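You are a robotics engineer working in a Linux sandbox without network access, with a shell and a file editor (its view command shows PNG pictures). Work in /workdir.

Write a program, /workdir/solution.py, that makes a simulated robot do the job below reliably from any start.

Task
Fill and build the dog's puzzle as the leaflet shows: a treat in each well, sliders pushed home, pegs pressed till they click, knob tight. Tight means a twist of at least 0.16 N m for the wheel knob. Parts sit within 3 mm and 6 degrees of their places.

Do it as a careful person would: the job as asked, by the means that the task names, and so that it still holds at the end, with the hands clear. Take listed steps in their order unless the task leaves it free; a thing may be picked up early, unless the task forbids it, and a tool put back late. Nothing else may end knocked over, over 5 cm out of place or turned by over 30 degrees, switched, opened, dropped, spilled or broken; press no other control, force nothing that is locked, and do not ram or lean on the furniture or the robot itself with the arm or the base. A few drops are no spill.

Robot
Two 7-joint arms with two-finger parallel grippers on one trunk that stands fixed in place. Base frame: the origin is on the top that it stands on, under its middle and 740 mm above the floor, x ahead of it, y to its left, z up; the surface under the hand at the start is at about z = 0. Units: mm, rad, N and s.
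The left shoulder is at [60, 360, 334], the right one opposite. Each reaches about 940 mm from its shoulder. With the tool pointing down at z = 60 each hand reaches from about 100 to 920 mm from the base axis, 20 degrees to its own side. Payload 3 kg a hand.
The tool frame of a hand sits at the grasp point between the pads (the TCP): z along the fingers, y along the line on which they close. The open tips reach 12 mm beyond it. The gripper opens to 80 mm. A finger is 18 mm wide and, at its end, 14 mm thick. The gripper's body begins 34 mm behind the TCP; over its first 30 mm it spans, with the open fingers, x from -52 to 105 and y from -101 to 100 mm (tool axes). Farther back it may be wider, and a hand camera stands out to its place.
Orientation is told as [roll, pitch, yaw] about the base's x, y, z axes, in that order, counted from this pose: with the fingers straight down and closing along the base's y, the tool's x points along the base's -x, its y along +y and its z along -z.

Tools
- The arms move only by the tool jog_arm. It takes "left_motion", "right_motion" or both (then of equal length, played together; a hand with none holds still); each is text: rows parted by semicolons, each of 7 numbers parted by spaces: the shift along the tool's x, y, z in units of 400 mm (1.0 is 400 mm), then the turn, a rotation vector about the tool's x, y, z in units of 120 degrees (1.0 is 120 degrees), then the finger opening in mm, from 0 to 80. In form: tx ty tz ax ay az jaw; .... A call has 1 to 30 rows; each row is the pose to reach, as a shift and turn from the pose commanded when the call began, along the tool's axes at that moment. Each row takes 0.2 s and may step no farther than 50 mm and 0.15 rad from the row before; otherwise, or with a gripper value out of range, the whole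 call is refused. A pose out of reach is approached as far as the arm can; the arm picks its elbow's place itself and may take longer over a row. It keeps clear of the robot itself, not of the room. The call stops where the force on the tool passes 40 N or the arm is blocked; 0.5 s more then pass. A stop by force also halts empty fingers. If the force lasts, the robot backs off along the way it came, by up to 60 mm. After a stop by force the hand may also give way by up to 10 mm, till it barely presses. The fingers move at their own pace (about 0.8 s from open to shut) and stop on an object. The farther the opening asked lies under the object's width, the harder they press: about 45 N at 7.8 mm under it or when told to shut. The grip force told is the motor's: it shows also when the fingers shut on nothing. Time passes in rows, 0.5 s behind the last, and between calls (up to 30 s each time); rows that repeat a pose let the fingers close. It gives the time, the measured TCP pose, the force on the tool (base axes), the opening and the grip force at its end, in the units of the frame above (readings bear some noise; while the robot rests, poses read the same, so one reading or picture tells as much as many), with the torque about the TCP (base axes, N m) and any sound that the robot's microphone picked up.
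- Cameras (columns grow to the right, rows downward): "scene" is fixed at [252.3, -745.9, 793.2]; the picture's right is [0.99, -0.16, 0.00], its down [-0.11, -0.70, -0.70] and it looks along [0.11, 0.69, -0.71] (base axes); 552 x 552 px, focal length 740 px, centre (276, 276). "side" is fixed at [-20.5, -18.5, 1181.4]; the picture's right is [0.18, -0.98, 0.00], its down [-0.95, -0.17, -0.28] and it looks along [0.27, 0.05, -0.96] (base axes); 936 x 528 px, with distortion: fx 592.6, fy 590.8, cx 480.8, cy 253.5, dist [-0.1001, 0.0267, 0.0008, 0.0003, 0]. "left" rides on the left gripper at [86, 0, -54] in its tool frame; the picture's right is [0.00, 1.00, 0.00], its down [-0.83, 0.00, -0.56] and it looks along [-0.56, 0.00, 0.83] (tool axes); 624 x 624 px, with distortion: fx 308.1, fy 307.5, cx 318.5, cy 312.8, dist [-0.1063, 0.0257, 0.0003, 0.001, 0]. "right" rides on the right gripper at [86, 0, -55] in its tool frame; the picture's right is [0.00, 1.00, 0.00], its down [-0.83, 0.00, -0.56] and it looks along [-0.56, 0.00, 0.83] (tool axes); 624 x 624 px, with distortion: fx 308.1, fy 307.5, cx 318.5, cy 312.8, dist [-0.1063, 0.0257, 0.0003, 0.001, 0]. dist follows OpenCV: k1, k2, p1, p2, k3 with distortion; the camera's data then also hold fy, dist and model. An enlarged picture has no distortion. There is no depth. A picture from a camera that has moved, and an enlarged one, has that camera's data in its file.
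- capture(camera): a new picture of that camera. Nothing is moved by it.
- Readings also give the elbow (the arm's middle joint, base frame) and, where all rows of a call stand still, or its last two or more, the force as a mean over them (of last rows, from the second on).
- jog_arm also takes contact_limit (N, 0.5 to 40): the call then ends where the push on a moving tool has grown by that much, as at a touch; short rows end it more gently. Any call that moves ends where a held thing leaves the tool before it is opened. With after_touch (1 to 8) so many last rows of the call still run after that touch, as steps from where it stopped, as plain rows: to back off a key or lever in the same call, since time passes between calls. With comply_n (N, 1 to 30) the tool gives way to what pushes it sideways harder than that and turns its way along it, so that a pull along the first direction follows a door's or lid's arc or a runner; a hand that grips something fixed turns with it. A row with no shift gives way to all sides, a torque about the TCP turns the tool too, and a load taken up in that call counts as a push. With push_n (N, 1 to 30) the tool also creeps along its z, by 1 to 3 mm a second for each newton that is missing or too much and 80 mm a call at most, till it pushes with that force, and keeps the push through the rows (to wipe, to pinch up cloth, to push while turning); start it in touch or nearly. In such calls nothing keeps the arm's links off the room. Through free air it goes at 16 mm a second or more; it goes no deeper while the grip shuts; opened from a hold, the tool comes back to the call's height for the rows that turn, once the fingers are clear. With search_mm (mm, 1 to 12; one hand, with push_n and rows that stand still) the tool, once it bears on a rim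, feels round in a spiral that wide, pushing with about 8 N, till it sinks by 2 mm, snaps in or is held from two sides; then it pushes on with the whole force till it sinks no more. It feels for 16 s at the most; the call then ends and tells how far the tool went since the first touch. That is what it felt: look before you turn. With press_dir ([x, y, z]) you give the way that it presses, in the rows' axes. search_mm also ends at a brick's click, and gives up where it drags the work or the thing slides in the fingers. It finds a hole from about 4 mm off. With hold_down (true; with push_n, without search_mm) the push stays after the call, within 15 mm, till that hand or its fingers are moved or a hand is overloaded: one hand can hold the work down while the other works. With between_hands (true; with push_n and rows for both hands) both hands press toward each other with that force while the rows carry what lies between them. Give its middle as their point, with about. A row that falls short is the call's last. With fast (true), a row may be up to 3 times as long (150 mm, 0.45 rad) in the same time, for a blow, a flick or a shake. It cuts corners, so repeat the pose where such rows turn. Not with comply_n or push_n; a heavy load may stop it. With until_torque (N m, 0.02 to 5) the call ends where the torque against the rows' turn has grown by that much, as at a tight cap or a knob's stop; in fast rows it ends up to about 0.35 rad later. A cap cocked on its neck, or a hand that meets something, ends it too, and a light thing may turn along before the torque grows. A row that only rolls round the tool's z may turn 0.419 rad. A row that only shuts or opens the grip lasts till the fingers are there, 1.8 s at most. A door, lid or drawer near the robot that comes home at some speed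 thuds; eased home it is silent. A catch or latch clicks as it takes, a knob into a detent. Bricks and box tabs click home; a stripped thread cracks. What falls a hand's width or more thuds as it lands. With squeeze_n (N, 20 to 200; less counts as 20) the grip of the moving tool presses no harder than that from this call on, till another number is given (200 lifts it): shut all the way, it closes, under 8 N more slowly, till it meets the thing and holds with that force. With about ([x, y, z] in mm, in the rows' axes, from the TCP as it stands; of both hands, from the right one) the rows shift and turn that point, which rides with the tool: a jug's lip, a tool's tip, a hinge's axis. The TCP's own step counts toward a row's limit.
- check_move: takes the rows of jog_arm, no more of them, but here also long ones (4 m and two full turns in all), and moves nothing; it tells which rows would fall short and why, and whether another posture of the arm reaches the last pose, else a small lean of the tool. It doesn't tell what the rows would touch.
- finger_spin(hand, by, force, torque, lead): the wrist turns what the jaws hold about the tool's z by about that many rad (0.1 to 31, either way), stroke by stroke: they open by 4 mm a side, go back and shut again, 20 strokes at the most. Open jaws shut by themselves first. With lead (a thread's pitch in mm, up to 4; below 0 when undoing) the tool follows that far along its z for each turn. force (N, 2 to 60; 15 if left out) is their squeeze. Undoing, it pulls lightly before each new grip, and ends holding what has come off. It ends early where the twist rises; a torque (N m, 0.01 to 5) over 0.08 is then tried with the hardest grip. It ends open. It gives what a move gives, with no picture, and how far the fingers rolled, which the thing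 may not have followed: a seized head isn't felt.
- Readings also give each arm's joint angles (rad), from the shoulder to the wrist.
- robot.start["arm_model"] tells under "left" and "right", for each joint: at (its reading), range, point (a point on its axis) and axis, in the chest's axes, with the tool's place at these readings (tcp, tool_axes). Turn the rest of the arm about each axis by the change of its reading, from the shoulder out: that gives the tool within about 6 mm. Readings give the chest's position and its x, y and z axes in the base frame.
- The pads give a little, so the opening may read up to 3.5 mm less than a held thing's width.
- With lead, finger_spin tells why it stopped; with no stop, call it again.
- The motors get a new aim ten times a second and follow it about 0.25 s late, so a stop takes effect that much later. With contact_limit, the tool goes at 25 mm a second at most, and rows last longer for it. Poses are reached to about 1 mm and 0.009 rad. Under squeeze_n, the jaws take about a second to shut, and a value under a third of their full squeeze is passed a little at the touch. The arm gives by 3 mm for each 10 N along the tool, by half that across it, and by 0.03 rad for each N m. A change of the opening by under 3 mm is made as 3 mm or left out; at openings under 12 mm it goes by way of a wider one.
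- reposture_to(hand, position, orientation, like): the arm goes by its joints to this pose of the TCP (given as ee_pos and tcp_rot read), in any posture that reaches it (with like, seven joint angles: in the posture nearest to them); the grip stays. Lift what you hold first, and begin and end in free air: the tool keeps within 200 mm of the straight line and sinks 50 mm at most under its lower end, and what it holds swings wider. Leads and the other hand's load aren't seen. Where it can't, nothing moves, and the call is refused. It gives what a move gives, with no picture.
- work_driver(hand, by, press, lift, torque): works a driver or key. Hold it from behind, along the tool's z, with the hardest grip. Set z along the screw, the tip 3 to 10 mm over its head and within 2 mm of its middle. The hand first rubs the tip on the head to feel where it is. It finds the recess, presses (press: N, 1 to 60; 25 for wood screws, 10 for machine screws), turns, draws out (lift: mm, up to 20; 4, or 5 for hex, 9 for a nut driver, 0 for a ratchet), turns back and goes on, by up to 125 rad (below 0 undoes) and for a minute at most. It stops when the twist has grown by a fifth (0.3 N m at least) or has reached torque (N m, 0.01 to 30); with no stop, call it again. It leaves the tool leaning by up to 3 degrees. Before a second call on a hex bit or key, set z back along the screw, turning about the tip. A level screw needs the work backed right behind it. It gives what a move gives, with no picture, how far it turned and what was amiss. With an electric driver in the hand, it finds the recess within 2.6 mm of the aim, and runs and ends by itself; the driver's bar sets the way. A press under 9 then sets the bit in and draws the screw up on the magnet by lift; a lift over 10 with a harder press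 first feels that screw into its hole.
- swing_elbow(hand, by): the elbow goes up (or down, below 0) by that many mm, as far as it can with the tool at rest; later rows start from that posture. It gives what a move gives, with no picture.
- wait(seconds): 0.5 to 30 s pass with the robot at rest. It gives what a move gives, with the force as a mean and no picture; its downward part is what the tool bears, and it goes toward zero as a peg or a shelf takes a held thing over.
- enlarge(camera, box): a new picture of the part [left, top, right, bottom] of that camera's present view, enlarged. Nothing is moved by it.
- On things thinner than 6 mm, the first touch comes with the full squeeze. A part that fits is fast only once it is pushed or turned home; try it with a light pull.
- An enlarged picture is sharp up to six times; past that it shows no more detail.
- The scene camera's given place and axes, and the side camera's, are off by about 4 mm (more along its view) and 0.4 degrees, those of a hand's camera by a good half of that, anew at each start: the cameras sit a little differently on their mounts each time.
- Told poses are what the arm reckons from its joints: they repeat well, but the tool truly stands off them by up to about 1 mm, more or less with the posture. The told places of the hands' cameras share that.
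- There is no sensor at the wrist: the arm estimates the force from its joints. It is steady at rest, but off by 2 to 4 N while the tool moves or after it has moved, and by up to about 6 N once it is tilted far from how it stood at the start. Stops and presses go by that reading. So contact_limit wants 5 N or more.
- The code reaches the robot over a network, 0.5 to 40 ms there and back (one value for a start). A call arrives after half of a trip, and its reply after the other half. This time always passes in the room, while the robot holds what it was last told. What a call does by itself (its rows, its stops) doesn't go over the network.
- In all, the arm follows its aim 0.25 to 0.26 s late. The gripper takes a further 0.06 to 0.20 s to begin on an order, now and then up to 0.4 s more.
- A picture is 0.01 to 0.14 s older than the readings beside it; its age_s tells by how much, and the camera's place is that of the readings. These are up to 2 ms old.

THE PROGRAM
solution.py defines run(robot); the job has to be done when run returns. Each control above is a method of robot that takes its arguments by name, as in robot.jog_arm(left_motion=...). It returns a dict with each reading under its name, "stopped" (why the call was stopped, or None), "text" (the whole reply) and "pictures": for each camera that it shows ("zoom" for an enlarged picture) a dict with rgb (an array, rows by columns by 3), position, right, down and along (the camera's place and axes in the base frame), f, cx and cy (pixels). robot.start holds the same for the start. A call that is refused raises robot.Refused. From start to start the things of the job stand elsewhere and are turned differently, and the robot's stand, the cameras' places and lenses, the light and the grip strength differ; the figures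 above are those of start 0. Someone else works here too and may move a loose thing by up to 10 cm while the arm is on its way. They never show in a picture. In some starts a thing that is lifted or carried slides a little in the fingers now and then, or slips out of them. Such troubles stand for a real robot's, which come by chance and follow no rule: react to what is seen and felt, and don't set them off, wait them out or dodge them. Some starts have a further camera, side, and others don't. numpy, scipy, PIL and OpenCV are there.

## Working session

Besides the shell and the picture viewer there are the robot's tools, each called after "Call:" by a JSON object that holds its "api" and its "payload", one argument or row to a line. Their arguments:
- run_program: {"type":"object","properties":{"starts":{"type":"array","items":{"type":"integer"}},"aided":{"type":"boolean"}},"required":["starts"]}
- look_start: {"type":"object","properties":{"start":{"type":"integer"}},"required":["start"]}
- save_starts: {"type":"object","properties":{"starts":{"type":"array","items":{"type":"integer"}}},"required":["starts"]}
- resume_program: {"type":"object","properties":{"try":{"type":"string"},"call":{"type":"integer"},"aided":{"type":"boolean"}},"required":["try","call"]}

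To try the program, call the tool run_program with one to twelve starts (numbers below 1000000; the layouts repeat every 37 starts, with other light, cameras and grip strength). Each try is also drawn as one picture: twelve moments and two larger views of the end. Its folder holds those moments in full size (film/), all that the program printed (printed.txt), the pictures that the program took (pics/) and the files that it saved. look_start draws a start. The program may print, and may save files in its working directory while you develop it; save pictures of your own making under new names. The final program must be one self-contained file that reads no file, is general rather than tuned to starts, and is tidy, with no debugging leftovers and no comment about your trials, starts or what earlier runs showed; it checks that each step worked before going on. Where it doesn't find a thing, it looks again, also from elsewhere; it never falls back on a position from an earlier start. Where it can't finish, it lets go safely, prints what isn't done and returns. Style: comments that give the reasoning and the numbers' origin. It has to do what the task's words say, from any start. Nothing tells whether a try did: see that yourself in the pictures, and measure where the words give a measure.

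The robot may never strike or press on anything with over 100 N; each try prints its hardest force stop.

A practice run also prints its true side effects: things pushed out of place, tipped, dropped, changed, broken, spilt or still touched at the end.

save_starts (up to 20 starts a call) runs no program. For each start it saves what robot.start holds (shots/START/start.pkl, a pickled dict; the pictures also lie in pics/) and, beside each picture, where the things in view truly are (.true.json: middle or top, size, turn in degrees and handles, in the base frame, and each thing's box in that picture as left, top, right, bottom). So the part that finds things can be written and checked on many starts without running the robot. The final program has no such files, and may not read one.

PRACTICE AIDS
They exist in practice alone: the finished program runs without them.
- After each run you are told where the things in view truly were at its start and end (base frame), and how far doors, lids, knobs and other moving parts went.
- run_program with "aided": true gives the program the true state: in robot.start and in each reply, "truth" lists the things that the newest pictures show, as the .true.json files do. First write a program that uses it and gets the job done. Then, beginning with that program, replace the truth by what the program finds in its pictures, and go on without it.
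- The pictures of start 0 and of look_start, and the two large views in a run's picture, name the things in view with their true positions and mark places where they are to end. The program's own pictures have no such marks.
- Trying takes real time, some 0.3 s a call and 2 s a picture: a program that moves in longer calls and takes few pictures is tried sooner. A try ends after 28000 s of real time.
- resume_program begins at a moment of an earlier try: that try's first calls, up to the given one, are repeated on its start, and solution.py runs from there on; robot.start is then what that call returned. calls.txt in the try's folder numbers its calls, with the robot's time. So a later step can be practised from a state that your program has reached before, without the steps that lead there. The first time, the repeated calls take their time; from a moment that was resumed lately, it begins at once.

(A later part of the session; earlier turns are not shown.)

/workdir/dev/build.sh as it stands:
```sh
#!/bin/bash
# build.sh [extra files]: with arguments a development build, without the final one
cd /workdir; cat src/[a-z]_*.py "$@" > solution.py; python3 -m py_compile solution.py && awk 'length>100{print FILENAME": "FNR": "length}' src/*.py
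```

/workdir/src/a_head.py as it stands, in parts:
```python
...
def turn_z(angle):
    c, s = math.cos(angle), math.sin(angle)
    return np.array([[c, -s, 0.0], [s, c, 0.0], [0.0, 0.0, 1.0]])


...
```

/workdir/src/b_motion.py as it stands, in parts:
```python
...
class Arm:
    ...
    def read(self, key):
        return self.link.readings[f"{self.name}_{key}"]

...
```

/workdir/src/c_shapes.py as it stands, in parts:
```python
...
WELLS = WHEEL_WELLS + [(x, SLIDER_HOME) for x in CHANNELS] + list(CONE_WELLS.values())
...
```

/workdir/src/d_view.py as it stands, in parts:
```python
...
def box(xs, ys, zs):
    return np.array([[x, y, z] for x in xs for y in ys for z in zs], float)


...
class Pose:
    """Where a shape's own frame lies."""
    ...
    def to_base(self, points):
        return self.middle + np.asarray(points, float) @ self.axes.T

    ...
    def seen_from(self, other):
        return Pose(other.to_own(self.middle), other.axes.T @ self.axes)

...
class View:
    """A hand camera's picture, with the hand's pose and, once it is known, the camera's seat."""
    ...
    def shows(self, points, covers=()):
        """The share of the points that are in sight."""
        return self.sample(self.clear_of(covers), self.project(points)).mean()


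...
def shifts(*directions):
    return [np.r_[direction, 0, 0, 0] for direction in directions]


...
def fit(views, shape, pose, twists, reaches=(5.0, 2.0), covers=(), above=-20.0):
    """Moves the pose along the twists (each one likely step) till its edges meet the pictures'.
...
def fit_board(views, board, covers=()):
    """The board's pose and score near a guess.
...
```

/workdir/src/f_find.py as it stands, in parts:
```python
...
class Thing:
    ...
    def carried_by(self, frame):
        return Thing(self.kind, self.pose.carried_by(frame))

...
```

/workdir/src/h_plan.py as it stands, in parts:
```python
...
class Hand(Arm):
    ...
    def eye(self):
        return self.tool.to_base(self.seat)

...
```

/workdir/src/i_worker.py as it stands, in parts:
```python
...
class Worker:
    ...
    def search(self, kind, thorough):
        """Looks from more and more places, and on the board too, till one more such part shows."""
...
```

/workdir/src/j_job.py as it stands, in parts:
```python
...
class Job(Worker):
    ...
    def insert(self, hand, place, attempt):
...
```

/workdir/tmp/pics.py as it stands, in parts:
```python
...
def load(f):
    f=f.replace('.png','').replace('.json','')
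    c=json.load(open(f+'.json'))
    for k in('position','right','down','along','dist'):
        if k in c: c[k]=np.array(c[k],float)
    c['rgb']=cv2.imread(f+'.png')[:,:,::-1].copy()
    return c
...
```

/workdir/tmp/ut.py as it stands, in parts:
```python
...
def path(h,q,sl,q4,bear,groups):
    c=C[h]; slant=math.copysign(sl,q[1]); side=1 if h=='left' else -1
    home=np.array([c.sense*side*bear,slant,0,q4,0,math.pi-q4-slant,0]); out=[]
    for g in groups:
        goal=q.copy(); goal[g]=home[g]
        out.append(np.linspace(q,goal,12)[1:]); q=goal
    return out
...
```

```bash
cd /workdir && dev/build.sh && cmp solution.py tmp/solution_clean_0910.py && echo same; ls runs/047_start1008/pics | wc -l; ls runs/047_start1008/pics | sed -n '1,12p' | tr '\n' ' '; cat $(ls runs/047_start1008/pics/*_left.json | sed -n 10p); echo; cat src/d_view.py
```

```text
same
366
000_left.json 000_left.png 000_right.json 000_right.png 000_scene.json 000_scene.png 000_side.json 000_side.png 006_left.json 006_left.png 012_right.json 012_right.png {"position": [297.4, 183.3, 253.9], "right": [0.594, 0.8045, 0.0061], "down": [0.6617, -0.4928, 0.565], "along": [0.4576, -0.3316, -0.825], "f": 308.1, "cx": 318.5, "cy": 312.8, "fy": 307.5, "dist": [-0.1063, 0.0257, 0.0003, 0.001, 0], "model": "radial", "age_s": 0.077}
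# ---------------------------------------------------------------------------------------------
# Pictures, and fitting a shape's edges to them
# ---------------------------------------------------------------------------------------------

def box(xs, ys, zs):
    return np.array([[x, y, z] for x in xs for y in ys for z in zs], float)


def finger_blocks(gap):
    """Corner points of the fingers' parts in the tool frame, for an opening."""
    blocks = []
    for side in (-1, 1):
        for block in (box((-9, 9), (0.5, 14), (-9, 11.5)),
                      np.vstack([box((-9, 9), (6, 16), (-9,)), box((-11, 11), (12, 28), (-36,))])):
            blocks.append((block + [0, gap / 2, 0]) * [1, side, 1])
    return blocks


@dataclass
class Pose:
    """Where a shape's own frame lies."""
    middle: np.ndarray
    axes: np.ndarray

    def to_base(self, points):
        return self.middle + np.asarray(points, float) @ self.axes.T

    def to_own(self, points):
        return (points - self.middle) @ self.axes

    def moved(self, twist):
        return Pose(self.middle + twist[:3], turn(twist[3:]) @ self.axes)

    def seen_from(self, other):
        return Pose(other.to_own(self.middle), other.axes.T @ self.axes)

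    def carried_by(self, other):
        return Pose(other.to_base(self.middle), other.axes @ self.axes)

    @property
    def tilt(self):
        return math.acos(np.clip(self.axes[2, 2], -1, 1))

    @property
    def yaw(self):
        return heading(self.axes[:, 0])


class View:
    """A hand camera's picture, with the hand's pose and, once it is known, the camera's seat."""

    def __init__(self, picture, tool, gap, seat=None):
        self.rgb, self.tool, self.gap = picture["rgb"], tool, gap
        self.focal = np.array([picture["f"], picture.get("fy") or picture["f"]], float)
        self.centre = np.array([picture["cx"], picture["cy"]], float)
        self.dist = np.zeros(5) if picture.get("dist") is None else np.array(picture["dist"])
        self.camera = Pose(np.array(picture["position"]) if seat is None else tool.to_base(seat),
                           np.array([picture[key] for key in ("right", "down", "along")]).T)
        # Logarithms make an edge count alike in light and shade; the 12 damps the grain in the
        # dark. Red against green counts double, as it parts the treats from the wood.
        red, green, blue = np.log(self.rgb.astype(np.float32) + 12).transpose(2, 0, 1)
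        tones = np.dstack([(red + 2 * green + blue) / 4, 2 * (red - green), blue - green])
        self.tones = cv2.GaussianBlur(tones, (0, 0), 0.8)
        self.free = self.beside_the_hand()
        self.labels = None  # each pixel's material, once the wood's tone is known

    def project(self, points):
        own = self.camera.to_own(np.asarray(points, float))
        x, y = np.moveaxis(own[..., :2] / np.maximum(own[..., 2:], 1), -1, 0)
        k1, k2, p1, p2, k3 = self.dist
        r2 = np.minimum(x * x + y * y, 3.0)  # the lens model holds up to the picture's corners
        gain = 1 + r2 * (k1 + r2 * (k2 + r2 * k3))
        bent = np.stack([x * gain + 2 * p1 * x * y + p2 * (r2 + 2 * x * x),
                         y * gain + p1 * (r2 + 2 * y * y) + 2 * p2 * x * y], -1)
        return self.centre + self.focal * bent

    def on_level(self, pixels, height):
        """Where the rays of these pixels meet a height."""
        bent = ((np.reshape(pixels, (-1, 1, 2)) - self.centre) / self.focal).astype(float)
        flat = cv2.undistortPoints(bent, np.eye(3), self.dist)[:, 0]
        rays = np.hstack([flat, np.ones((len(flat), 1))]) @ self.camera.axes.T
        return self.camera.middle + rays * (
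            (height - self.camera.middle[2]) / np.minimum(rays[:, 2:], -1e-3))

    def scale(self, point):
        """Pixels for a millimetre at this point."""
        return self.focal[0] / max(self.camera.to_own(point)[2], 30)

    def cover(self, mask, points, value=1):
        """Paints the outline of a convex body into a mask."""
        pixels = np.clip(self.project(points), -5000, 5000).astype(np.float32)
        cv2.fillConvexPoly(mask, np.round(cv2.convexHull(pixels) * 8).astype(np.int32), value,
                           shift=3)

    def beside_the_hand(self):
        mask = np.ones(self.rgb.shape[:2], np.uint8)
        for block in finger_blocks(self.gap):
            self.cover(mask, self.tool.to_base(block), 0)
        mask[max(0, int(self.project(self.tool.to_base([22, 40, -34]))[1])):] = 0  # the palm
        size = 2 * round(1.5 * self.scale(self.tool.middle)) + 1
        return cv2.erode(mask, np.ones((size, size), np.uint8), borderValue=1)

    def sample(self, image, pixels):
        """Image values at pixels (any array that ends in 2); 0 outside the picture."""
        grid = np.ascontiguousarray(pixels, np.float32).reshape(-1, pixels.shape[-2], 2)
        values = cv2.remap(image, grid, None, cv2.INTER_LINEAR)
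        return values.reshape(pixels.shape[:-1] + image.shape[2:])

    def clear_of(self, covers):
        """A mask of the pixels that neither the hand nor one of these convex bodies hides."""
        free = self.free.copy()
        free[:4], free[-4:], free[:, :4], free[:, -4:] = 0, 0, 0, 0
        for body in covers:
            self.cover(free, body, 0)
        return free

    def shows(self, points, covers=()):
        """The share of the points that are in sight."""
        return self.sample(self.clear_of(covers), self.project(points)).mean()


class Probes:
    """Lines across a shape's predicted edges in one view, with the edge strength along them."""

    COUNT = 41

    def __init__(self, view, shape, pose, reach, covers=(), above=-20.0):
        own, tangents = shape.edges(pose.to_own(view.camera.middle))
        points = pose.to_base(own)
        pixels = view.project(points)
        along = view.project(points + 0.1 * tangents @ pose.axes.T) - pixels
        along /= np.linalg.norm(along, axis=1, keepdims=True) + 1e-9
        free = view.clear_of(covers)
        seen = (view.sample(free, pixels) > 0) & (points[:, 2] > above)
        self.view = view
        self.own, self.points, self.pixels = own[seen], points[seen], pixels[seen]
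        self.normals = along[seen, ::-1] * [-1, 1]
        self.step = max(0.4, 2 * reach * view.scale(pose.middle) / (self.COUNT - 1))
        self.strength = np.zeros((0, self.COUNT))
        if seen.any():
            self.strength = self.measure(along[seen], free)

    def measure(self, along, free):
        offsets = (np.arange(self.COUNT) - self.COUNT // 2) * self.step
        lines = self.pixels[:, None] + offsets[:, None] * self.normals[:, None]
        tones = sum(self.view.sample(self.view.tones, lines + side * along[:, None])
                    for side in (-1.5, 0, 1.5)) / 3
        slope = np.linalg.norm(np.gradient(tones, axis=1), axis=2) / min(self.step, 1.5)
        slope *= self.view.sample(free, lines) > 0
        # Each clear edge becomes a peak near 1, whatever its contrast; the wood's grain and
        # the picture's noise, with slopes of about 0.01 a pixel, stay low.
        nearby = ndimage.maximum_filter1d(slope, 2 * math.ceil(3 / self.step) + 1, axis=1)
        return (slope / (nearby + 1e-6)) ** 2 * nearby ** 2 / (nearby ** 2 + 0.025 ** 2)

    def rates(self, middle, twists):
        """How many steps each edge point moves along its line for each twist."""
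        shifts = twists[:, None, :3] + np.cross(twists[:, None, 3:], self.points - middle)
        moved = self.view.project(self.points + 0.01 * shifts) - self.pixels
        return np.einsum("kij,ij->ik", moved, self.normals) / (0.01 * self.step)

    def nearest_peaks(self, width):
        """Offset (steps) and strength of the edge within this many pixels of the prediction."""
        middle, rows = self.COUNT // 2, np.arange(len(self.strength))
        closeness = np.exp(-0.5 * ((np.arange(self.COUNT) - middle) * self.step / width) ** 2)
        index = np.clip((self.strength * closeness).argmax(1), 1, self.COUNT - 2)
        for _ in range(3):
            before, at, after = (self.strength[rows, index + k] for k in (-1, 0, 1))
            index = np.clip(index + (after > at) - (before > np.maximum(at, after)), 1,
                            self.COUNT - 2)
        before, at, after = (self.strength[rows, index + k] for k in (-1, 0, 1))
        fraction = np.clip((before - after) / (2 * np.minimum(before - 2 * at + after, -1e-6)),
                           -1, 1)
        return index + fraction - middle, at * closeness[index]


def shifts(*directions):
    return [np.r_[direction, 0, 0, 0] for direction in directions]


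def swings(*directions):
    return [np.r_[0, 0, 0, direction] for direction in directions]


def vote(strength, rates, spread, random):
    """The change of pose that most edge points agree on, by narrowing random draws."""
    rows, middle = np.arange(len(strength)), strength.shape[1] // 2
    mean = np.zeros(rates.shape[1])
    for blur in (2.0, 1.4, 1.0, 0.6):
        smooth = ndimage.gaussian_filter1d(strength, blur, axis=1)
        smooth[:, [0, -1]] = smooth.mean()
        draws = random.multivariate_normal(mean, spread, 300, method="cholesky")
        draws[0] = mean
        index = np.clip(np.rint(draws @ rates.T).astype(int) + middle, 0, 2 * middle)
        scores = smooth[rows, index].mean(1) - 0.002 * (draws ** 2).sum(1)
        best = draws[np.argsort(-scores)[:25]]
        mean = best[:4].mean(0)
        spread = 0.1 * spread + (best - mean).T @ (best - mean) / len(best)
    return mean


def fit(views, shape, pose, twists, reaches=(5.0, 2.0), covers=(), above=-20.0):
    """Moves the pose along the twists (each one likely step) till its edges meet the pictures'.

    Edges behind the covers (convex bodies) or sunk below a height are left out. Gives the pose
    and a score from 0 to 1: the share of edge points that lie on an edge.
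    """
    twists, random = np.array(twists, float), np.random.default_rng(0)
    for reach in (*reaches, None, None):
        probes = [Probes(view, shape, pose, reach or 1.5, covers, above) for view in views]
        rates = np.vstack([p.rates(pose.middle, twists) for p in probes if len(p.points)]
                          or [np.zeros((0, len(twists)))])
        if len(rates) < 20:
            return pose, 0.0
        if reach:
            spread = np.linalg.inv(rates.T @ rates / len(rates) / 6 ** 2 + np.eye(len(twists)))
            change = vote(np.vstack([p.strength for p in probes]), rates, spread, random)
        else:
            peaks = [p.nearest_peaks(max(1.2, 0.35 * p.view.scale(pose.middle))) for p in probes]
            offsets, weights = (np.concatenate(part) for part in zip(*peaks))
            weighted = rates.T * weights
            change = np.linalg.solve(weighted @ rates + 4 * np.eye(len(twists)), weighted @ offsets)
        pose = pose.moved(change @ twists)
    return pose, float(weights.mean())


X_AXIS, Y_AXIS = np.eye(3)[:2]
LEVEL_FREEDOM = shifts(3 * X_AXIS, 3 * Y_AXIS) + swings(0.02 * UP)


def fit_board(views, board, covers=()):
    """The board's pose and score near a guess.

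    A board that is shifted along its rails still matches half of its edges, so a fit that
    isn't plainly good is begun again from all round.
    """
    best = fit(views, BOARD, board, LEVEL_FREEDOM, (6, 2), covers)
    for angle in np.arange(8) * math.pi / 4:
        if best[1] < 0.68:
            start = Pose(board.middle + 10 * level(angle), board.axes)
            trial = fit(views, BOARD, start, LEVEL_FREEDOM, (8, 3), covers)
            best = trial if trial[1] > best[1] + 0.02 else best
    return best


class OpenFingers:
    """The edges that a hand's camera sees of its own fingers, wide open (tool frame)."""

    ENDS = np.array([[(7.3, 50.2, -4.6), (7.3, 50.2, 10.8)], [(7.3, 41, 10.9), (7.3, 50, 10.9)],
                     [(7.3, 55.5, -4.6), (7.3, 55.5, 10.8)],
                     [(7.3, 56.9, -4.6), (7.3, 65.9, -17.8)],
                     [(7.3, 48.9, -4.6), (-10.7, 48.9, -4.6)],
                     [(-10.7, 41, -4.1), (-10.7, 48, -4.1)],
                     [(-10.7, 48.6, -4.6), (-10.7, 57, -20.8)]])

    def edges(self, _eye):
        lines = np.vstack([self.ENDS, self.ENDS * [1, -1, 1]])
        return (np.vstack([np.linspace(a, b, 11)[1:-1] for a, b in lines]),
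                np.repeat([unit(b - a) for a, b in lines], 9, axis=0))


def camera_seat(view):
    """Where the camera sits in the tool's frame.

    Its told place is off by about 2 mm. Measured against the fingers, most of the error of its
    told axes drops out as well, since the work is about as far off as they are.
    """
    view.free[:] = 1
    freedom = shifts(*2.5 * view.tool.axes.T)
    tool, score = fit([view], OpenFingers(), view.tool, freedom, (7, 3, 1.5))
    if score < 0.6:
        raise Trouble("a camera doesn't make out its own fingers")
    return tool.to_own(view.camera.middle)
```

```bash
cd /workdir && cat > tmp/trace.py <<'E'
import sys,glob,json,os,pickle,cv2,math,numpy as np
sys.path.insert(0,'/workdir'); import solution as S
from scipy.spatial.transform import Rotation
run,ref=sys.argv[1:3]; bx,by,ba=map(float,sys.argv[3:6])
mount={}
for f in sorted(glob.glob(f'runs/{ref}/v*.pkl')):
    d=pickle.load(open(f,'rb'))
    if d['seat'] is None or d['hand'] in mount or d.get('dist') is None or abs(d['f']-308)>40: continue
    tool=S.Pose(np.array(d['ee']),Rotation.from_euler('xyz',d['rot']).as_matrix()@S.FINGERS_DOWN)
    cam=S.Pose(np.array(d['position']),np.array([d[k] for k in('right','down','along')]).T)
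    mount[d['hand']]=(tool.seen_from(cam),d['seat'])
T={int(l.split()[0]):float(l.split()[1]) for l in open(f'runs/{run}/calls.txt') if l[0].isdigit()}
board=S.Pose(np.array([bx,by,0.]),S.turn_z(math.radians(ba))); last=None
def views():
  for f in sorted(glob.glob(f'runs/{run}/pics/*_left.json')+glob.glob(f'runs/{run}/pics/*_right.json'),key=lambda p:int(os.path.basename(p).split('_')[0])):
    n,h=os.path.basename(f)[:-5].split('_'); p=json.load(open(f))
    if h not in mount: continue
    p['rgb']=cv2.imread(f[:-4]+'png')[...,::-1].copy()
    cam=S.Pose(np.array(p['position']),np.array([p[k] for k in('right','down','along')]).T)
    yield int(n),h,S.View(p,mount[h][0].carried_by(cam),50,mount[h][1])
for n,h,v in views():
    if v.shows(board.to_base(S.box((-100,0,100),(-70,0,70),(31,))))<0.4 or v.camera.middle[2]>300: continue
    b,sc=S.fit_board([v],board)
    if sc<0.5: continue
    board=b; out=[]
    for w in S.WELLS[3:5]:
        g=S.Pose(np.array([*w,16.]),np.eye(3)).carried_by(b); s=v.camera.middle-g.middle
        if np.linalg.norm(s[:2])<0.7*s[2]:
            p,s2=S.fit([v],S.TREAT,g,S.shifts(2*S.X_AXIS,2*S.Y_AXIS),(5,2),(),above=S.TREAT_TOP-0.5)
            if s2>0.5: out.append((int(w[0]),np.round(p.seen_from(b).middle[:2]-w,1).tolist(),round(s2,2)))
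    cur=np.r_[b.middle[:2],math.degrees(b.yaw)]
    if out or last is None or np.abs(cur-last).max()>1.2: print(n,h[0],np.round(cur,1),round(sc,2),out); last=cur
E
python3 tmp/trace.py 047_start1008 048_start1008 326 163 179 2>&1 | tail -50
```

```text
65 l [325.6 162.8 179.4] 0.7 [(118, [2.1, -3.1], 0.59)]
71 l [325.4 163.  179.3] 0.74 [(118, [1.7, 1.4], 0.6)]
85 l [326.1 161.5 179.5] 0.82 []
88 l [324.9 161.4 179.3] 0.75 [(118, [-0.1, -2.6], 0.62)]
89 l [325.4 161.6 179.3] 0.77 [(118, [-0.2, -3.0], 0.62)]
103 l [327.  161.7 179.4] 0.8 [(118, [2.2, 2.0], 0.57)]
110 l [326.5 161.3 179.3] 0.79 [(118, [1.9, -1.3], 0.57)]
126 r [326.1 163.2 179.3] 0.7 [(118, [0.4, 2.1], 0.52)]
132 r [326.  163.1 179.2] 0.75 [(118, [-1.3, 5.5], 0.57)]
148 l [326.2 163.8 179.3] 0.75 [(-118, [-2.9, -0.9], 0.64)]
155 l [326.7 163.7 179.4] 0.74 [(-118, [1.4, -1.1], 0.61)]
167 l [325.3 163.5 179.3] 0.79 [(118, [-2.1, -3.4], 0.61)]
174 l [325.5 163.5 179.4] 0.77 [(118, [0.8, 0.2], 0.54)]
205 l [326.3 162.2 179.5] 0.72 []
229 r [323.9 161.8 179.2] 0.76 []
250 l [326.6 162.2 179.2] 0.65 [(118, [1.1, -0.4], 0.79)]
256 l [326.  161.7 179.3] 0.7 [(118, [1.0, -0.6], 0.83)]
269 l [326.2 161.9 179.4] 0.62 [(118, [1.1, -0.8], 0.82)]
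277 l [325.9 161.7 179.3] 0.67 [(118, [1.1, -0.6], 0.82)]
311 r [324.4 163.6 179. ] 0.6 [(118, [1.6, -0.3], 0.77)]
321 r [322.7 155.2 179.1] 0.67 [(118, [2.0, -1.9], 0.76)]
325 r [322.3 155.2 179.1] 0.67 [(118, [1.9, -1.9], 0.73)]
353 r [321.8 155.1 179.2] 0.71 [(-118, [0.4, -2.0], 0.86)]
359 r [321.9 154.7 179. ] 0.76 [(-118, [0.4, -2.6], 0.86)]
401 r [322.1 154.4 179. ] 0.64 [(118, [-1.3, -0.8], 0.58)]
414 r [323.5 153.7 179.1] 0.66 []
422 r [322.3 148.2 177.3] 0.66 []
426 r [321.8 149.5 177.4] 0.7 []
473 r [320.3 147.4 177.3] 0.68 [(118, [-2.1, -1.8], 0.52)]
477 r [319.8 148.8 177.3] 0.61 [(118, [1.8, -2.1], 0.56)]
486 r [320.2 148.4 177.2] 0.64 [(118, [7.4, 3.1], 0.59)]
500 l [323.4 148.3 177.5] 0.61 []
521 r [321.7 149.6 177.2] 0.54 []
540 r [321.8 149.8 177.3] 0.56 [(118, [1.1, 2.9], 0.57)]
546 r [322.1 149.9 177.3] 0.56 [(118, [1.3, 3.1], 0.63)]
548 r [321.4 149.7 177.3] 0.57 [(118, [1.2, 3.0], 0.61)]
558 r [321.  149.8 177.3] 0.54 [(118, [7.6, -5.8], 0.52)]
560 r [320.9 149.8 177.3] 0.53 [(118, [7.5, -4.7], 0.52)]
562 r [320.9 149.7 177.3] 0.53 [(118, [6.9, -5.4], 0.55)]
564 r [320.8 149.8 177.3] 0.54 [(118, [3.1, -5.6], 0.5)]
577 r [323.  149.6 177.2] 0.54 []
579 r [321.8 148.7 177.3] 0.53 []
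```

```bash
cd /workdir && python3 - <<'E'
import cv2,glob,numpy as np,os
ims=[]
for n in (311,321,325,405,414,422):
    f=[p for k in range(n,n-6,-1) for p in glob.glob(f'runs/047_start1008/pics/{k:03d}_right.png')][0]
    im=cv2.resize(cv2.imread(f),(480,480)); cv2.putText(im,os.path.basename(f),(8,28),0,0.8,(255,255,255),2); ims.append(im)
cv2.imwrite('tmp/m.png',np.vstack([np.hstack(ims[:3]),np.hstack(ims[3:])]))
E
ls runs/047_start1008/pics/*.png | xargs -n1 basename | awk -F_ '$1>=290 && $1<=430' | tr '\n' ' '; echo; awk '$1>=275 && $1<=400' runs/047_start1008/calls.txt | awk '{printf "%s:%s:%s ", $1,$2,$4}'
```

```text
290_zoom.png 296_left.png 297_zoom.png 302_right.png 303_zoom.png 311_right.png 312_zoom.png 321_right.png 322_zoom.png 325_right.png 341_right.png 342_zoom.png 345_right.png 346_zoom.png 353_right.png 354_zoom.png 359_right.png 360_zoom.png 363_right.png 371_right.png 372_zoom.png 375_right.png 376_zoom.png 383_right.png 384_zoom.png 389_right.png 390_zoom.png 393_right.png 401_right.png 402_zoom.png 405_right.png 406_zoom.png 414_right.png 415_zoom.png 422_right.png 423_zoom.png 426_right.png 
275:276.8:jog_arm 276:276.9:capture 277:277.0:enlarge 278:278.4:jog_arm 279:279.3:jog_arm 280:296.4:jog_arm 281:314.7:finger_spin 282:315.6:jog_arm 283:316.6:jog_arm 284:316.6:capture 285:316.7:enlarge 286:317.0:check_move 287:318.2:jog_arm 288:318.2:capture 289:319.6:jog_arm 290:321.3:jog_arm 291:322.0:jog_arm 292:352.7:finger_spin 293:382.8:finger_spin 294:422.8:finger_spin 295:453.7:finger_spin 296:489.5:finger_spin 297:490.4:jog_arm 298:491.3:jog_arm 299:491.3:capture 300:491.4:enlarge 301:491.9:check_move 302:493.2:jog_arm 303:493.2:capture 304:493.3:enlarge 305:494.7:jog_arm 306:496.3:jog_arm 307:497.2:jog_arm 308:498.1:jog_arm 309:498.2:check_move 310:500.6:jog_arm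 311:500.6:capture 312:500.8:enlarge 313:502.8:jog_arm 314:503.9:jog_arm 315:505.3:jog_arm 316:506.2:jog_arm 317:506.2:capture 318:506.4:enlarge 319:506.6:check_move 320:507.8:jog_arm 321:507.8:capture 322:509.1:jog_arm 323:510.4:jog_arm 324:515.3:jog_arm 325:517.0:jog_arm 326:517.8:jog_arm 327:518.7:jog_arm 328:518.7:capture 329:518.8:enlarge 330:519.2:check_move 331:522.1:jog_arm 332:522.2:capture 333:522.2:enlarge 334:523.7:jog_arm 335:525.2:jog_arm 336:526.4:jog_arm 337:527.3:jog_arm 338:527.4:check_move 339:530.6:jog_arm 340:530.6:capture 341:530.8:enlarge 342:532.7:jog_arm 343:533.8:jog_arm 344:535.2:jog_arm 345:536.2:jog_arm 346:536.2:capture 347:536.3:enlarge 348:536.5:check_move 349:540.6:jog_arm 350:540.6:capture 351:541.9:jog_arm 352:543.2:jog_arm 353:548.2:jog_arm 354:549.9:jog_arm 355:550.6:jog_arm 356:551.5:jog_arm 357:551.5:capture 358:551.6:enlarge 359:553.3:check_move 360:555.5:jog_arm 361:555.5:capture 362:555.6:enlarge 363:558.5:jog_arm 364:559.8:jog_arm 365:560.9:jog_arm 366:561.9:jog_arm 367:563.5:swing_elbow 368:563.6:check_move 369:566.6:jog_arm 370:566.7:capture 371:566.8:enlarge 372:568.2:jog_arm 373:569.5:jog_arm 374:581.6:jog_arm 375:583.4:jog_arm 376:584.3:jog_arm 377:584.3:capture 378:584.4:enlarge 379:584.7:check_move 380:586.4:jog_arm 381:586.4:capture 382:587.7:jog_arm 383:588.8:jog_arm 384:590.5:jog_arm 385:591.5:jog_arm 386:592.4:jog_arm 387:593.5:jog_arm 388:593.5:capture 389:593.6:enlarge 390:593.9:check_move 391:595.4:jog_arm 392:595.4:capture 393:595.5:enlarge 394:596.9:jog_arm 395:598.4:jog_arm 396:599.5:jog_arm 397:600.5:jog_arm 398:600.7:check_move 399:601.4:jog_arm 400:601.4:capture 
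```

View /workdir/tmp/m.png

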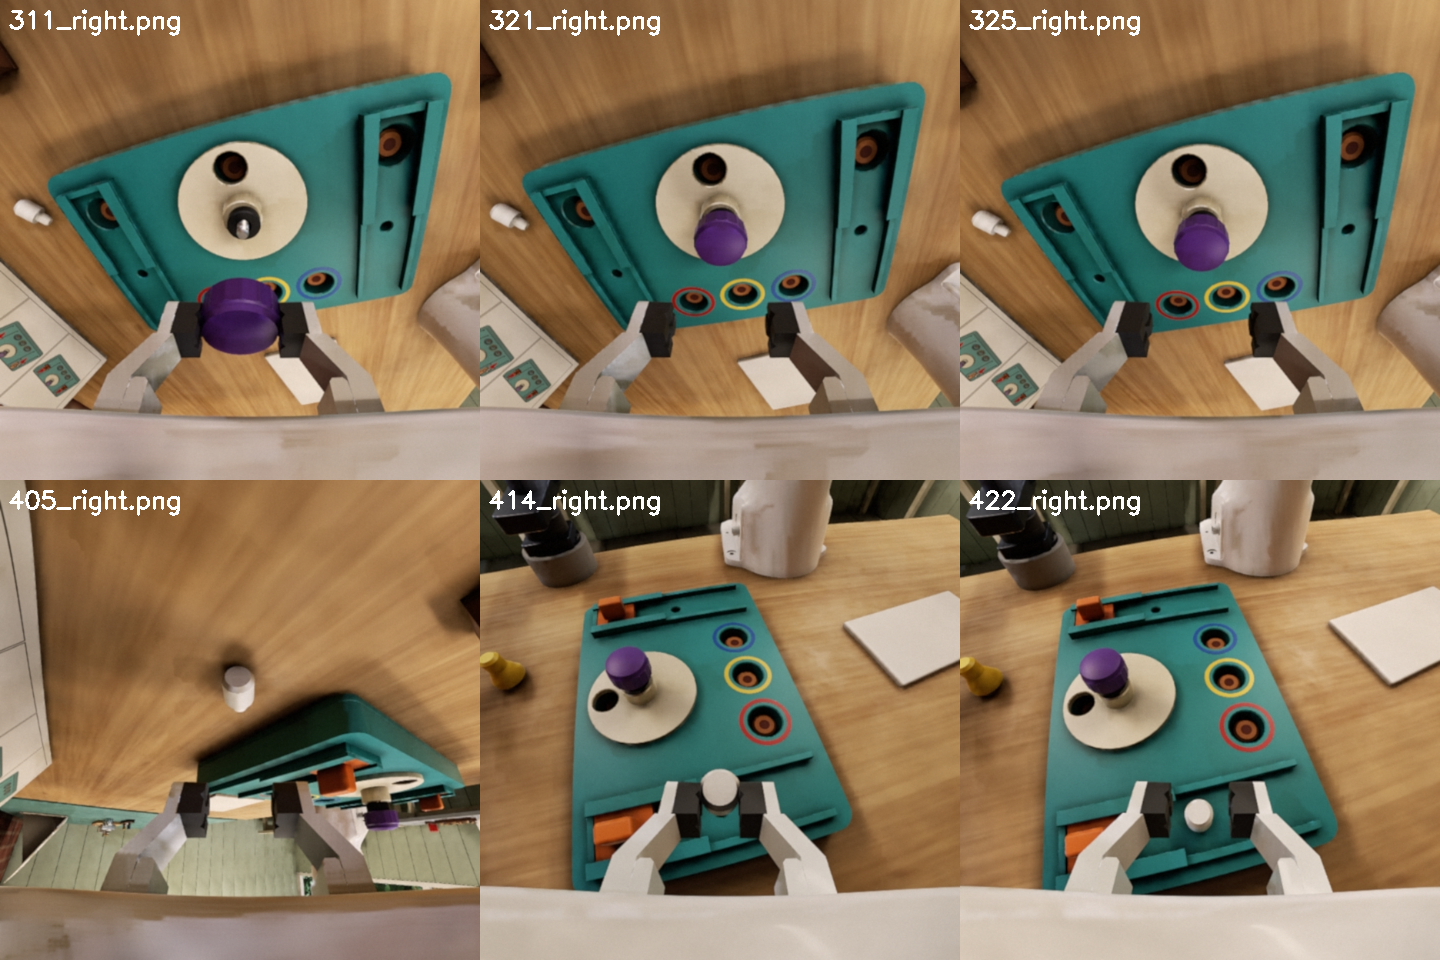

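```bash
cd /workdir && sed -n '/^class Hand/,/^class /p' solution.py | head -120
```

```text
class Hand(Arm):
    """An arm with its camera and what it holds."""

    def __init__(self, link, name):
        super().__init__(link, name)
        self.side = np.sign(self.chain.shoulder[1])
        self.seat = self.wood = None  # the camera's place on the tool, and its tone for the table
        self.load = None  # a Thing in the tool's frame
        self.width = 0.0  # of the load, where it is gripped
        self.parked = False

    @property
    def tool(self):
        return Pose(self.position, self.axes)

    @property
    def carried(self):
        return self.load.carried_by(self.tool)

    @property
    def eye(self):
        return self.tool.to_base(self.seat)

    def covers(self):
        return self.carried.bodies() if self.load else []

    def play(self, poses, touching=False, **options):
        reply = super().play(poses, touching, **options)
        if self.load and (self.gap < 5 or "left the tool" in reply["text"]):
            name, self.load = self.load.kind.name, None
            raise Trouble(f"the {name} slipped out of the fingers")
        return reply

    def spin(self, angle, torque):
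        """Turns the knob along its thread. Gives the angle turned, and whether it got stiff."""
        reply = self.call("finger_spin", by=angle, force=15, torque=torque,
                          lead=math.copysign(KNOB_PITCH, angle))
        self.jaw = min(80, self.gap)
        rolled = re.search(r"fingers rolled: (-?[\d.]+)", reply["text"])
        return float(rolled[1]) if rolled else 0.0, "twist" in (reply["stopped"] or "")

    def developed(self, picture):
        view = View(picture, self.tool, self.gap, self.seat)
        view.labels = label_materials(view, self.wood)
        return view

    def look(self, gauge=False):
        """A picture. One of the table, with the fingers wide open, can also gauge the camera."""
        picture = self.link.call("capture", camera=self.name)["pictures"][self.name]
        self.track()  # what is seen counts from the measured pose, and so must the next move
        if gauge:
            self.seat = camera_seat(View(picture, self.tool, self.gap))
            self.wood = wood_tone(View(picture, self.tool, self.gap, self.seat))
        return self.developed(picture)

    def zoom(self, view, point, shape):
        """An enlarged picture round a point of a view just taken, with room for a shape."""
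        size = min(view.free.shape)
        reach = np.linalg.norm(shape.hull, axis=1).max() + 18
        half = int(np.clip(reach * view.scale(point), size / 12, size / 2))  # sharp up to 6 times
        u, v = np.clip(view.project(point), half, size - half).astype(int).tolist()
        reply = self.link.call("enlarge", camera=self.name,
                               box=[u - half, v - half, u + half, v + half])
        return self.developed(reply["pictures"]["zoom"])


MARGINS = (2, 4, 8, 15)  # sideways room round the hand; things are located to about 1 mm
MARGIN_COSTS = np.array([1.5, 0.6, 0.2, 0.0])[:, None]


class Relief:
```

```bash
cd /workdir && cat > tmp/drag.py <<'E'
import re,glob,sys,math,numpy as np,collections
pat=sys.argv[1] if len(sys.argv)>1 else '03[4589]|04[248]'
rows=[]
for d in sorted(glob.glob('runs/*_start*')):
    if not re.match(pat,d[5:]): continue
    try: L=open(d+'/log.txt').read().split('\n')
    except: continue
    last=None; calls=[]; step=''
    for i,l in enumerate(L):
        m=re.search(r'==== (.*) attempt',l)
        if m: step=m[1]
        if ' call ' in l and '====' not in l: calls.append(l)
        if '   board' in l:
            m=re.search(r'\[\(\[([-\d.]+), ([-\d.]+), [-\d.]+\], ([-\d.]+)',l)
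            if not m: continue
            cur=np.array(list(map(float,m.groups())))
            if last is not None:
                mv=np.linalg.norm(cur[:2]-last[:2])
                tags=('S' if any('search_mm' in c for c in calls) else '')+('F%d'%sum('finger_spin' in c for c in calls) if any('finger_spin' in c for c in calls) else '')
                rows.append((d[5:],step,tags,mv,[c for c in calls if 'search_mm' in c]))
            last=cur; calls=[]
G=collections.defaultdict(list)
for r in rows:
    k=r[1].split()[-1] if not r[1].startswith('treat') else 'treat'
    G[k,re.sub(r'F[2-9]\d*','Fn',r[2])].append(r[3])
for k,v in sorted(G.items()):
    v=np.array(v); print(k,len(v),'sum %.0f'%v.sum(),'>2:',(v>2).sum(),'>4:',(v>4).sum(),'max %.1f'%v.max())
if len(sys.argv)>2:
  for r in rows:
    if r[4] and sys.argv[2] in r[1]:
        c=r[4][0]; print(r[0],r[1],'%.1f'%r[3],re.sub(r'.*\]\} ','',c)[:170])
E
python3 tmp/drag.py '03[4589]|04[248]' knob
```

```text
Traceback (most recent call last):
  File "/workdir/tmp/drag.py", line 24, in <module>
    k=r[1].split()[-1] if not r[1].startswith('treat') else 'treat'
      ~~~~~~~~~~~~^^^^
IndexError: list index out of range
```

```bash
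cd /workdir && sed -i "s/last=None; calls=\[\]; step=''/last=None; calls=[]; step='none'/" tmp/drag.py && python3 tmp/drag.py '03[4589]|04[248]' knob | sed 's/  */ /g; s/, /,/g' | cut -c1-200
```

```text
('collar','') 94 sum 0 >2: 0 >4: 0 max 0.0
('collar','S') 7 sum 2 >2: 0 >4: 0 max 1.4
('cone','') 445 sum 0 >2: 0 >4: 0 max 0.0
('cone','S') 4 sum 6 >2: 1 >4: 0 max 3.0
('knob','') 145 sum 0 >2: 0 >4: 0 max 0.0
('knob','Fn') 48 sum 60 >2: 10 >4: 2 max 5.1
('knob','SF1') 48 sum 90 >2: 13 >4: 9 max 17.5
('none','') 48 sum 0 >2: 0 >4: 0 max 0.0
('peg','') 435 sum 1 >2: 0 >4: 0 max 1.0
('peg','S') 57 sum 15 >2: 1 >4: 0 max 3.0
('slider','') 454 sum 2 >2: 0 >4: 0 max 1.0
('slider','S') 47 sum 39 >2: 7 >4: 4 max 7.1
('treat','') 929 sum 0 >2: 0 >4: 0 max 0.0
('wheel','') 228 sum 0 >2: 0 >4: 0 max 0.0
034_start381 knob 1.4 the right tool went since the first touch: [0.0,0.0,-0.1] | stopped in row 2 (right hand): it sank and bears again,or is held from two sides; the commanded pose is now
034_start382 knob 4.2 the left tool went since the first touch: [-2.5,2.6,-0.5] at [358.2,-91.1,85.7] F [2.1,-8.8,5.4] q3 0.23
034_start393 knob 0.0 the right tool went since the first touch: [0.0,-0.1,0.0] | stopped in row 2 (right hand): it sank and bears again,or is held from two sides; the commanded pose is now
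034_start405 knob 0.0 the left tool went since the first touch: [-0.1,0.0,0.0] | stopped in row 2 (left hand): it sank and bears again,or is held from two sides; the commanded pose is now t
035_start383 knob 2.8 the left tool went since the first touch: [-3.2,2.7,-0.8] | head pan,tilt: [-0.194,1.101] at [454.5,-140.4,86.6] F [-14.8,9.7,11.7] q3 -0.02
035_start384 knob 1.0 the left tool went since the first touch: [-0.4,0.3,-0.1] | stopped in row 2 (left hand): it sank and bears again,or is held from two sides; the commanded pose is now 
035_start385 knob 1.0 the left tool went since the first touch: [-0.6,0.7,-2.5] | stopped in row 2 (left hand): it sank and bears again,or is held from two sides; the commanded pose is now 
035_start386 knob 1.4 the left tool went since the first touch: [-0.6,1.0,0.0] | stopped in row 2 (left hand): it sank and bears again,or is held from two sides; the commanded pose is now t
035_start388 knob 0.0 the right tool went since the first touch: [0.0,0.0,0.0] | stopped in row 2 (right hand): it sank and bears again,or is held from two sides; the commanded pose is now 
035_start389 knob 2.0 the left tool went since the first touch: [-1.7,-1.3,-0.1] | stopped in row 2 (left hand): it sank and bears again,or is held from two sides; the commanded pose is now
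035_start391 knob 0.0 the left tool went since the first touch: [-0.1,0.0,0.0] | stopped in row 2 (left hand): it sank and bears again,or is held from two sides; the commanded pose is now t
035_start392 knob 1.0 the left tool went since the first touch: [-1.0,0.5,0.0] | stopped in row 2 (left hand): it sank and bears again,or is held from two sides; the commanded pose is now t
038_start395 knob 0.0 the right tool went since the first touch: [-0.5,-1.4,-2.5] | stopped in row 2 (right hand): it sank and bears again,or is held from two sides; the commanded pose is n
038_start396 knob 0.0 the left tool went since the first touch: [0.1,0.3,-2.6] | stopped in row 2 (left hand): it sank and bears again,or is held from two sides; the commanded pose is now t
038_start397 knob 1.0 the left tool went since the first touch: [-0.6,0.8,-2.7] | stopped in row 2 (left hand): it sank and bears again,or is held from two sides; the commanded pose is now 
038_start398 knob 5.0 the left tool went since the first touch: [-2.3,3.6,-0.1] at [437.9,-135.3,86.2] F [5.5,-2.0,3.3] q3 0.22
038_start399 knob 1.0 the left tool went since the first touch: [-0.1,0.0,-0.1] | stopped in row 2 (left hand): it sank and bears again,or is held from two sides; the commanded pose is now 
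038_start400 knob 0.0 the left tool went since the first touch: [-0.9,0.5,-2.8] | stopped in row 2 (left hand): it sank and bears again,or is held from two sides; the commanded pose is now 
038_start401 knob 0.0 the left tool went since the first touch: [0.0,0.0,0.0] | stopped in row 2 (left hand): it sank and bears again,or is held from two sides; the commanded pose is now th
038_start403 knob 3.2 the left tool went since the first touch: [-0.6,2.1,-0.2] | stopped in row 2 (left hand): it sank and bears again,or is held from two sides; the commanded pose is now 
039_start370 knob 1.0 the left tool went since the first touch: [-0.4,1.7,-3.6] | stopped in row 2 (left hand): it sank and bears again,or is held from two sides; the commanded pose is now 
039_start375 knob 1.0 the left tool went since the first touch: [-0.5,0.8,-2.4] | stopped in row 2 (left hand): it sank and bears again,or is held from two sides; the commanded pose is now 
039_start376 knob 1.0 the left tool went since the first touch: [0.0,0.3,-2.5] | stopped in row 2 (left hand): it sank and bears again,or is held from two sides; the commanded pose is now t
039_start379 knob 17.5 the left tool went since the first touch: [-6.8,3.7,-5.0] | stopped in row 2 (left hand): the force on the tool passed its limit at 41 N (the readings are from after th
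039_start387 knob 0.0 the left tool went since the first touch: [-0.2,1.2,-2.6] | stopped in row 2 (left hand): it sank and bears again,or is held from two sides; the commanded pose is now 
039_start394 knob 0.0 the left tool went since the first touch: [-1.0,1.4,-2.6] | stopped in row 2 (left hand): it sank and bears again,or is held from two sides; the commanded pose is now 
039_start402 knob 0.0 the left tool went since the first touch: [-1.3,0.4,-2.4] | stopped in row 2 (left hand): it sank and bears again,or is held from two sides; the commanded pose is now 
039_start404 knob 0.0 the left tool went since the first touch: [-0.5,1.1,-2.6] | stopped in row 2 (left hand): it sank and bears again,or is held from two sides; the commanded pose is now 
039_start406 knob 1.0 the right tool went since the first touch: [-0.1,0.0,-0.1] | stopped in row 2 (right hand): it sank and bears again,or is held from two sides; the commanded pose is no
042_start379 knob 7.0 the right tool went since the first touch: [-0.8,-6.9,-0.4] at [325.0,115.8,86.4] F [-1.1,-9.4,10.8] q3 0.2
042_start751 knob 9.2 the left tool went since the first touch: [-1.0,8.5,-0.9] at [312.1,-74.4,86.7] F [1.1,-2.9,10.9] q3 0.32
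042_start759 knob 0.0 the right tool went since the first touch: [-0.2,-1.4,-2.6] | stopped in row 2 (right hand): it sank and bears again,or is held from two sides; the commanded pose is n
042_start762 knob 0.0 the right tool went since the first touch: [-1.1,-0.3,-2.7] | stopped in row 2 (right hand): it sank and bears again,or is held from two sides; the commanded pose is n
042_start764 knob 0.0 the left tool went since the first touch: [-0.4,1.4,-2.5] | stopped in row 2 (left hand): it sank and bears again,or is held from two sides; the commanded pose is now 
042_start765 knob 2.2 the right tool went since the first touch: [2.4,-0.6,-0.9] | stopped in row 2 (right hand): it sank and bears again,or is held from two sides; the commanded pose is no
042_start772 knob 2.8 the right tool went since the first touch: [3.6,-1.5,-0.2] | stopped in row 2 (right hand): it sank and bears again,or is held from two sides; the commanded pose is no
042_start775 knob 1.4 the left tool went since the first touch: [0.0,0.0,-2.4] | stopped in row 2 (left hand): it sank and bears again,or is held from two sides; the commanded pose is now t
044_start759 knob 5.0 the right tool went since the first touch: [-0.4,-6.0,-0.6] | stopped in row 2 (right hand): it sank and bears again,or is held from two sides; the commanded pose is n
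044_start788 knob 0.0 the left tool went since the first touch: [-0.2,1.1,-2.8] | stopped in row 2 (left hand): it sank and bears again,or is held from two sides; the commanded pose is now 
044_start789 knob 7.2 the left tool went since the first touch: [-4.7,5.8,-1.2] at [355.5,-88.4,85.0] F [8.2,-2.4,7.2] q3 0.23
044_start790 knob 0.0 the left tool went since the first touch: [-0.2,0.3,-0.2] | stopped in row 2 (left hand): it sank and bears again,or is held from two sides; the commanded pose is now 
044_start795 knob 0.0 the left tool went since the first touch: [-0.8,1.1,-2.6] | stopped in row 2 (left hand): it sank and bears again,or is held from two sides; the commanded pose is now 
044_start800 knob 0.0 the left tool went since the first touch: [0.0,0.3,-0.3] | stopped in row 2 (left hand): it sank and bears again,or is held from two sides; the commanded pose is now t
044_start806 knob 4.2 the left tool went since the first touch: [-2.7,4.2,-0.6] | stopped in row 2 (left hand): it sank and bears again,or is held from two sides; the commanded pose is now 
044_start813 knob 0.0 the right tool went since the first touch: [0.0,0.0,-2.4] | head pan,tilt: [0.075,1.101] | stopped in row 2 (right hand): it sank and bears again,or is held from two
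048_start1001 knob 4.2 the left tool went since the first touch: [-3.5,3.3,-0.6] at [390.5,-114.8,86.9] F [0.6,-3.0,1.4] q3 0.33
048_start1008 knob 0.0 the right tool went since the first touch: [-0.3,-0.2,-2.3] | stopped in row 2 (right hand): it sank and bears again,or is held from two sides; the commanded pose is n
048_start1012 knob 0.0 the left tool went since the first touch: [-0.5,0.3,-2.6] | stopped in row 2 (left hand): it sank and bears again,or is held from two sides; the commanded pose is now 
```

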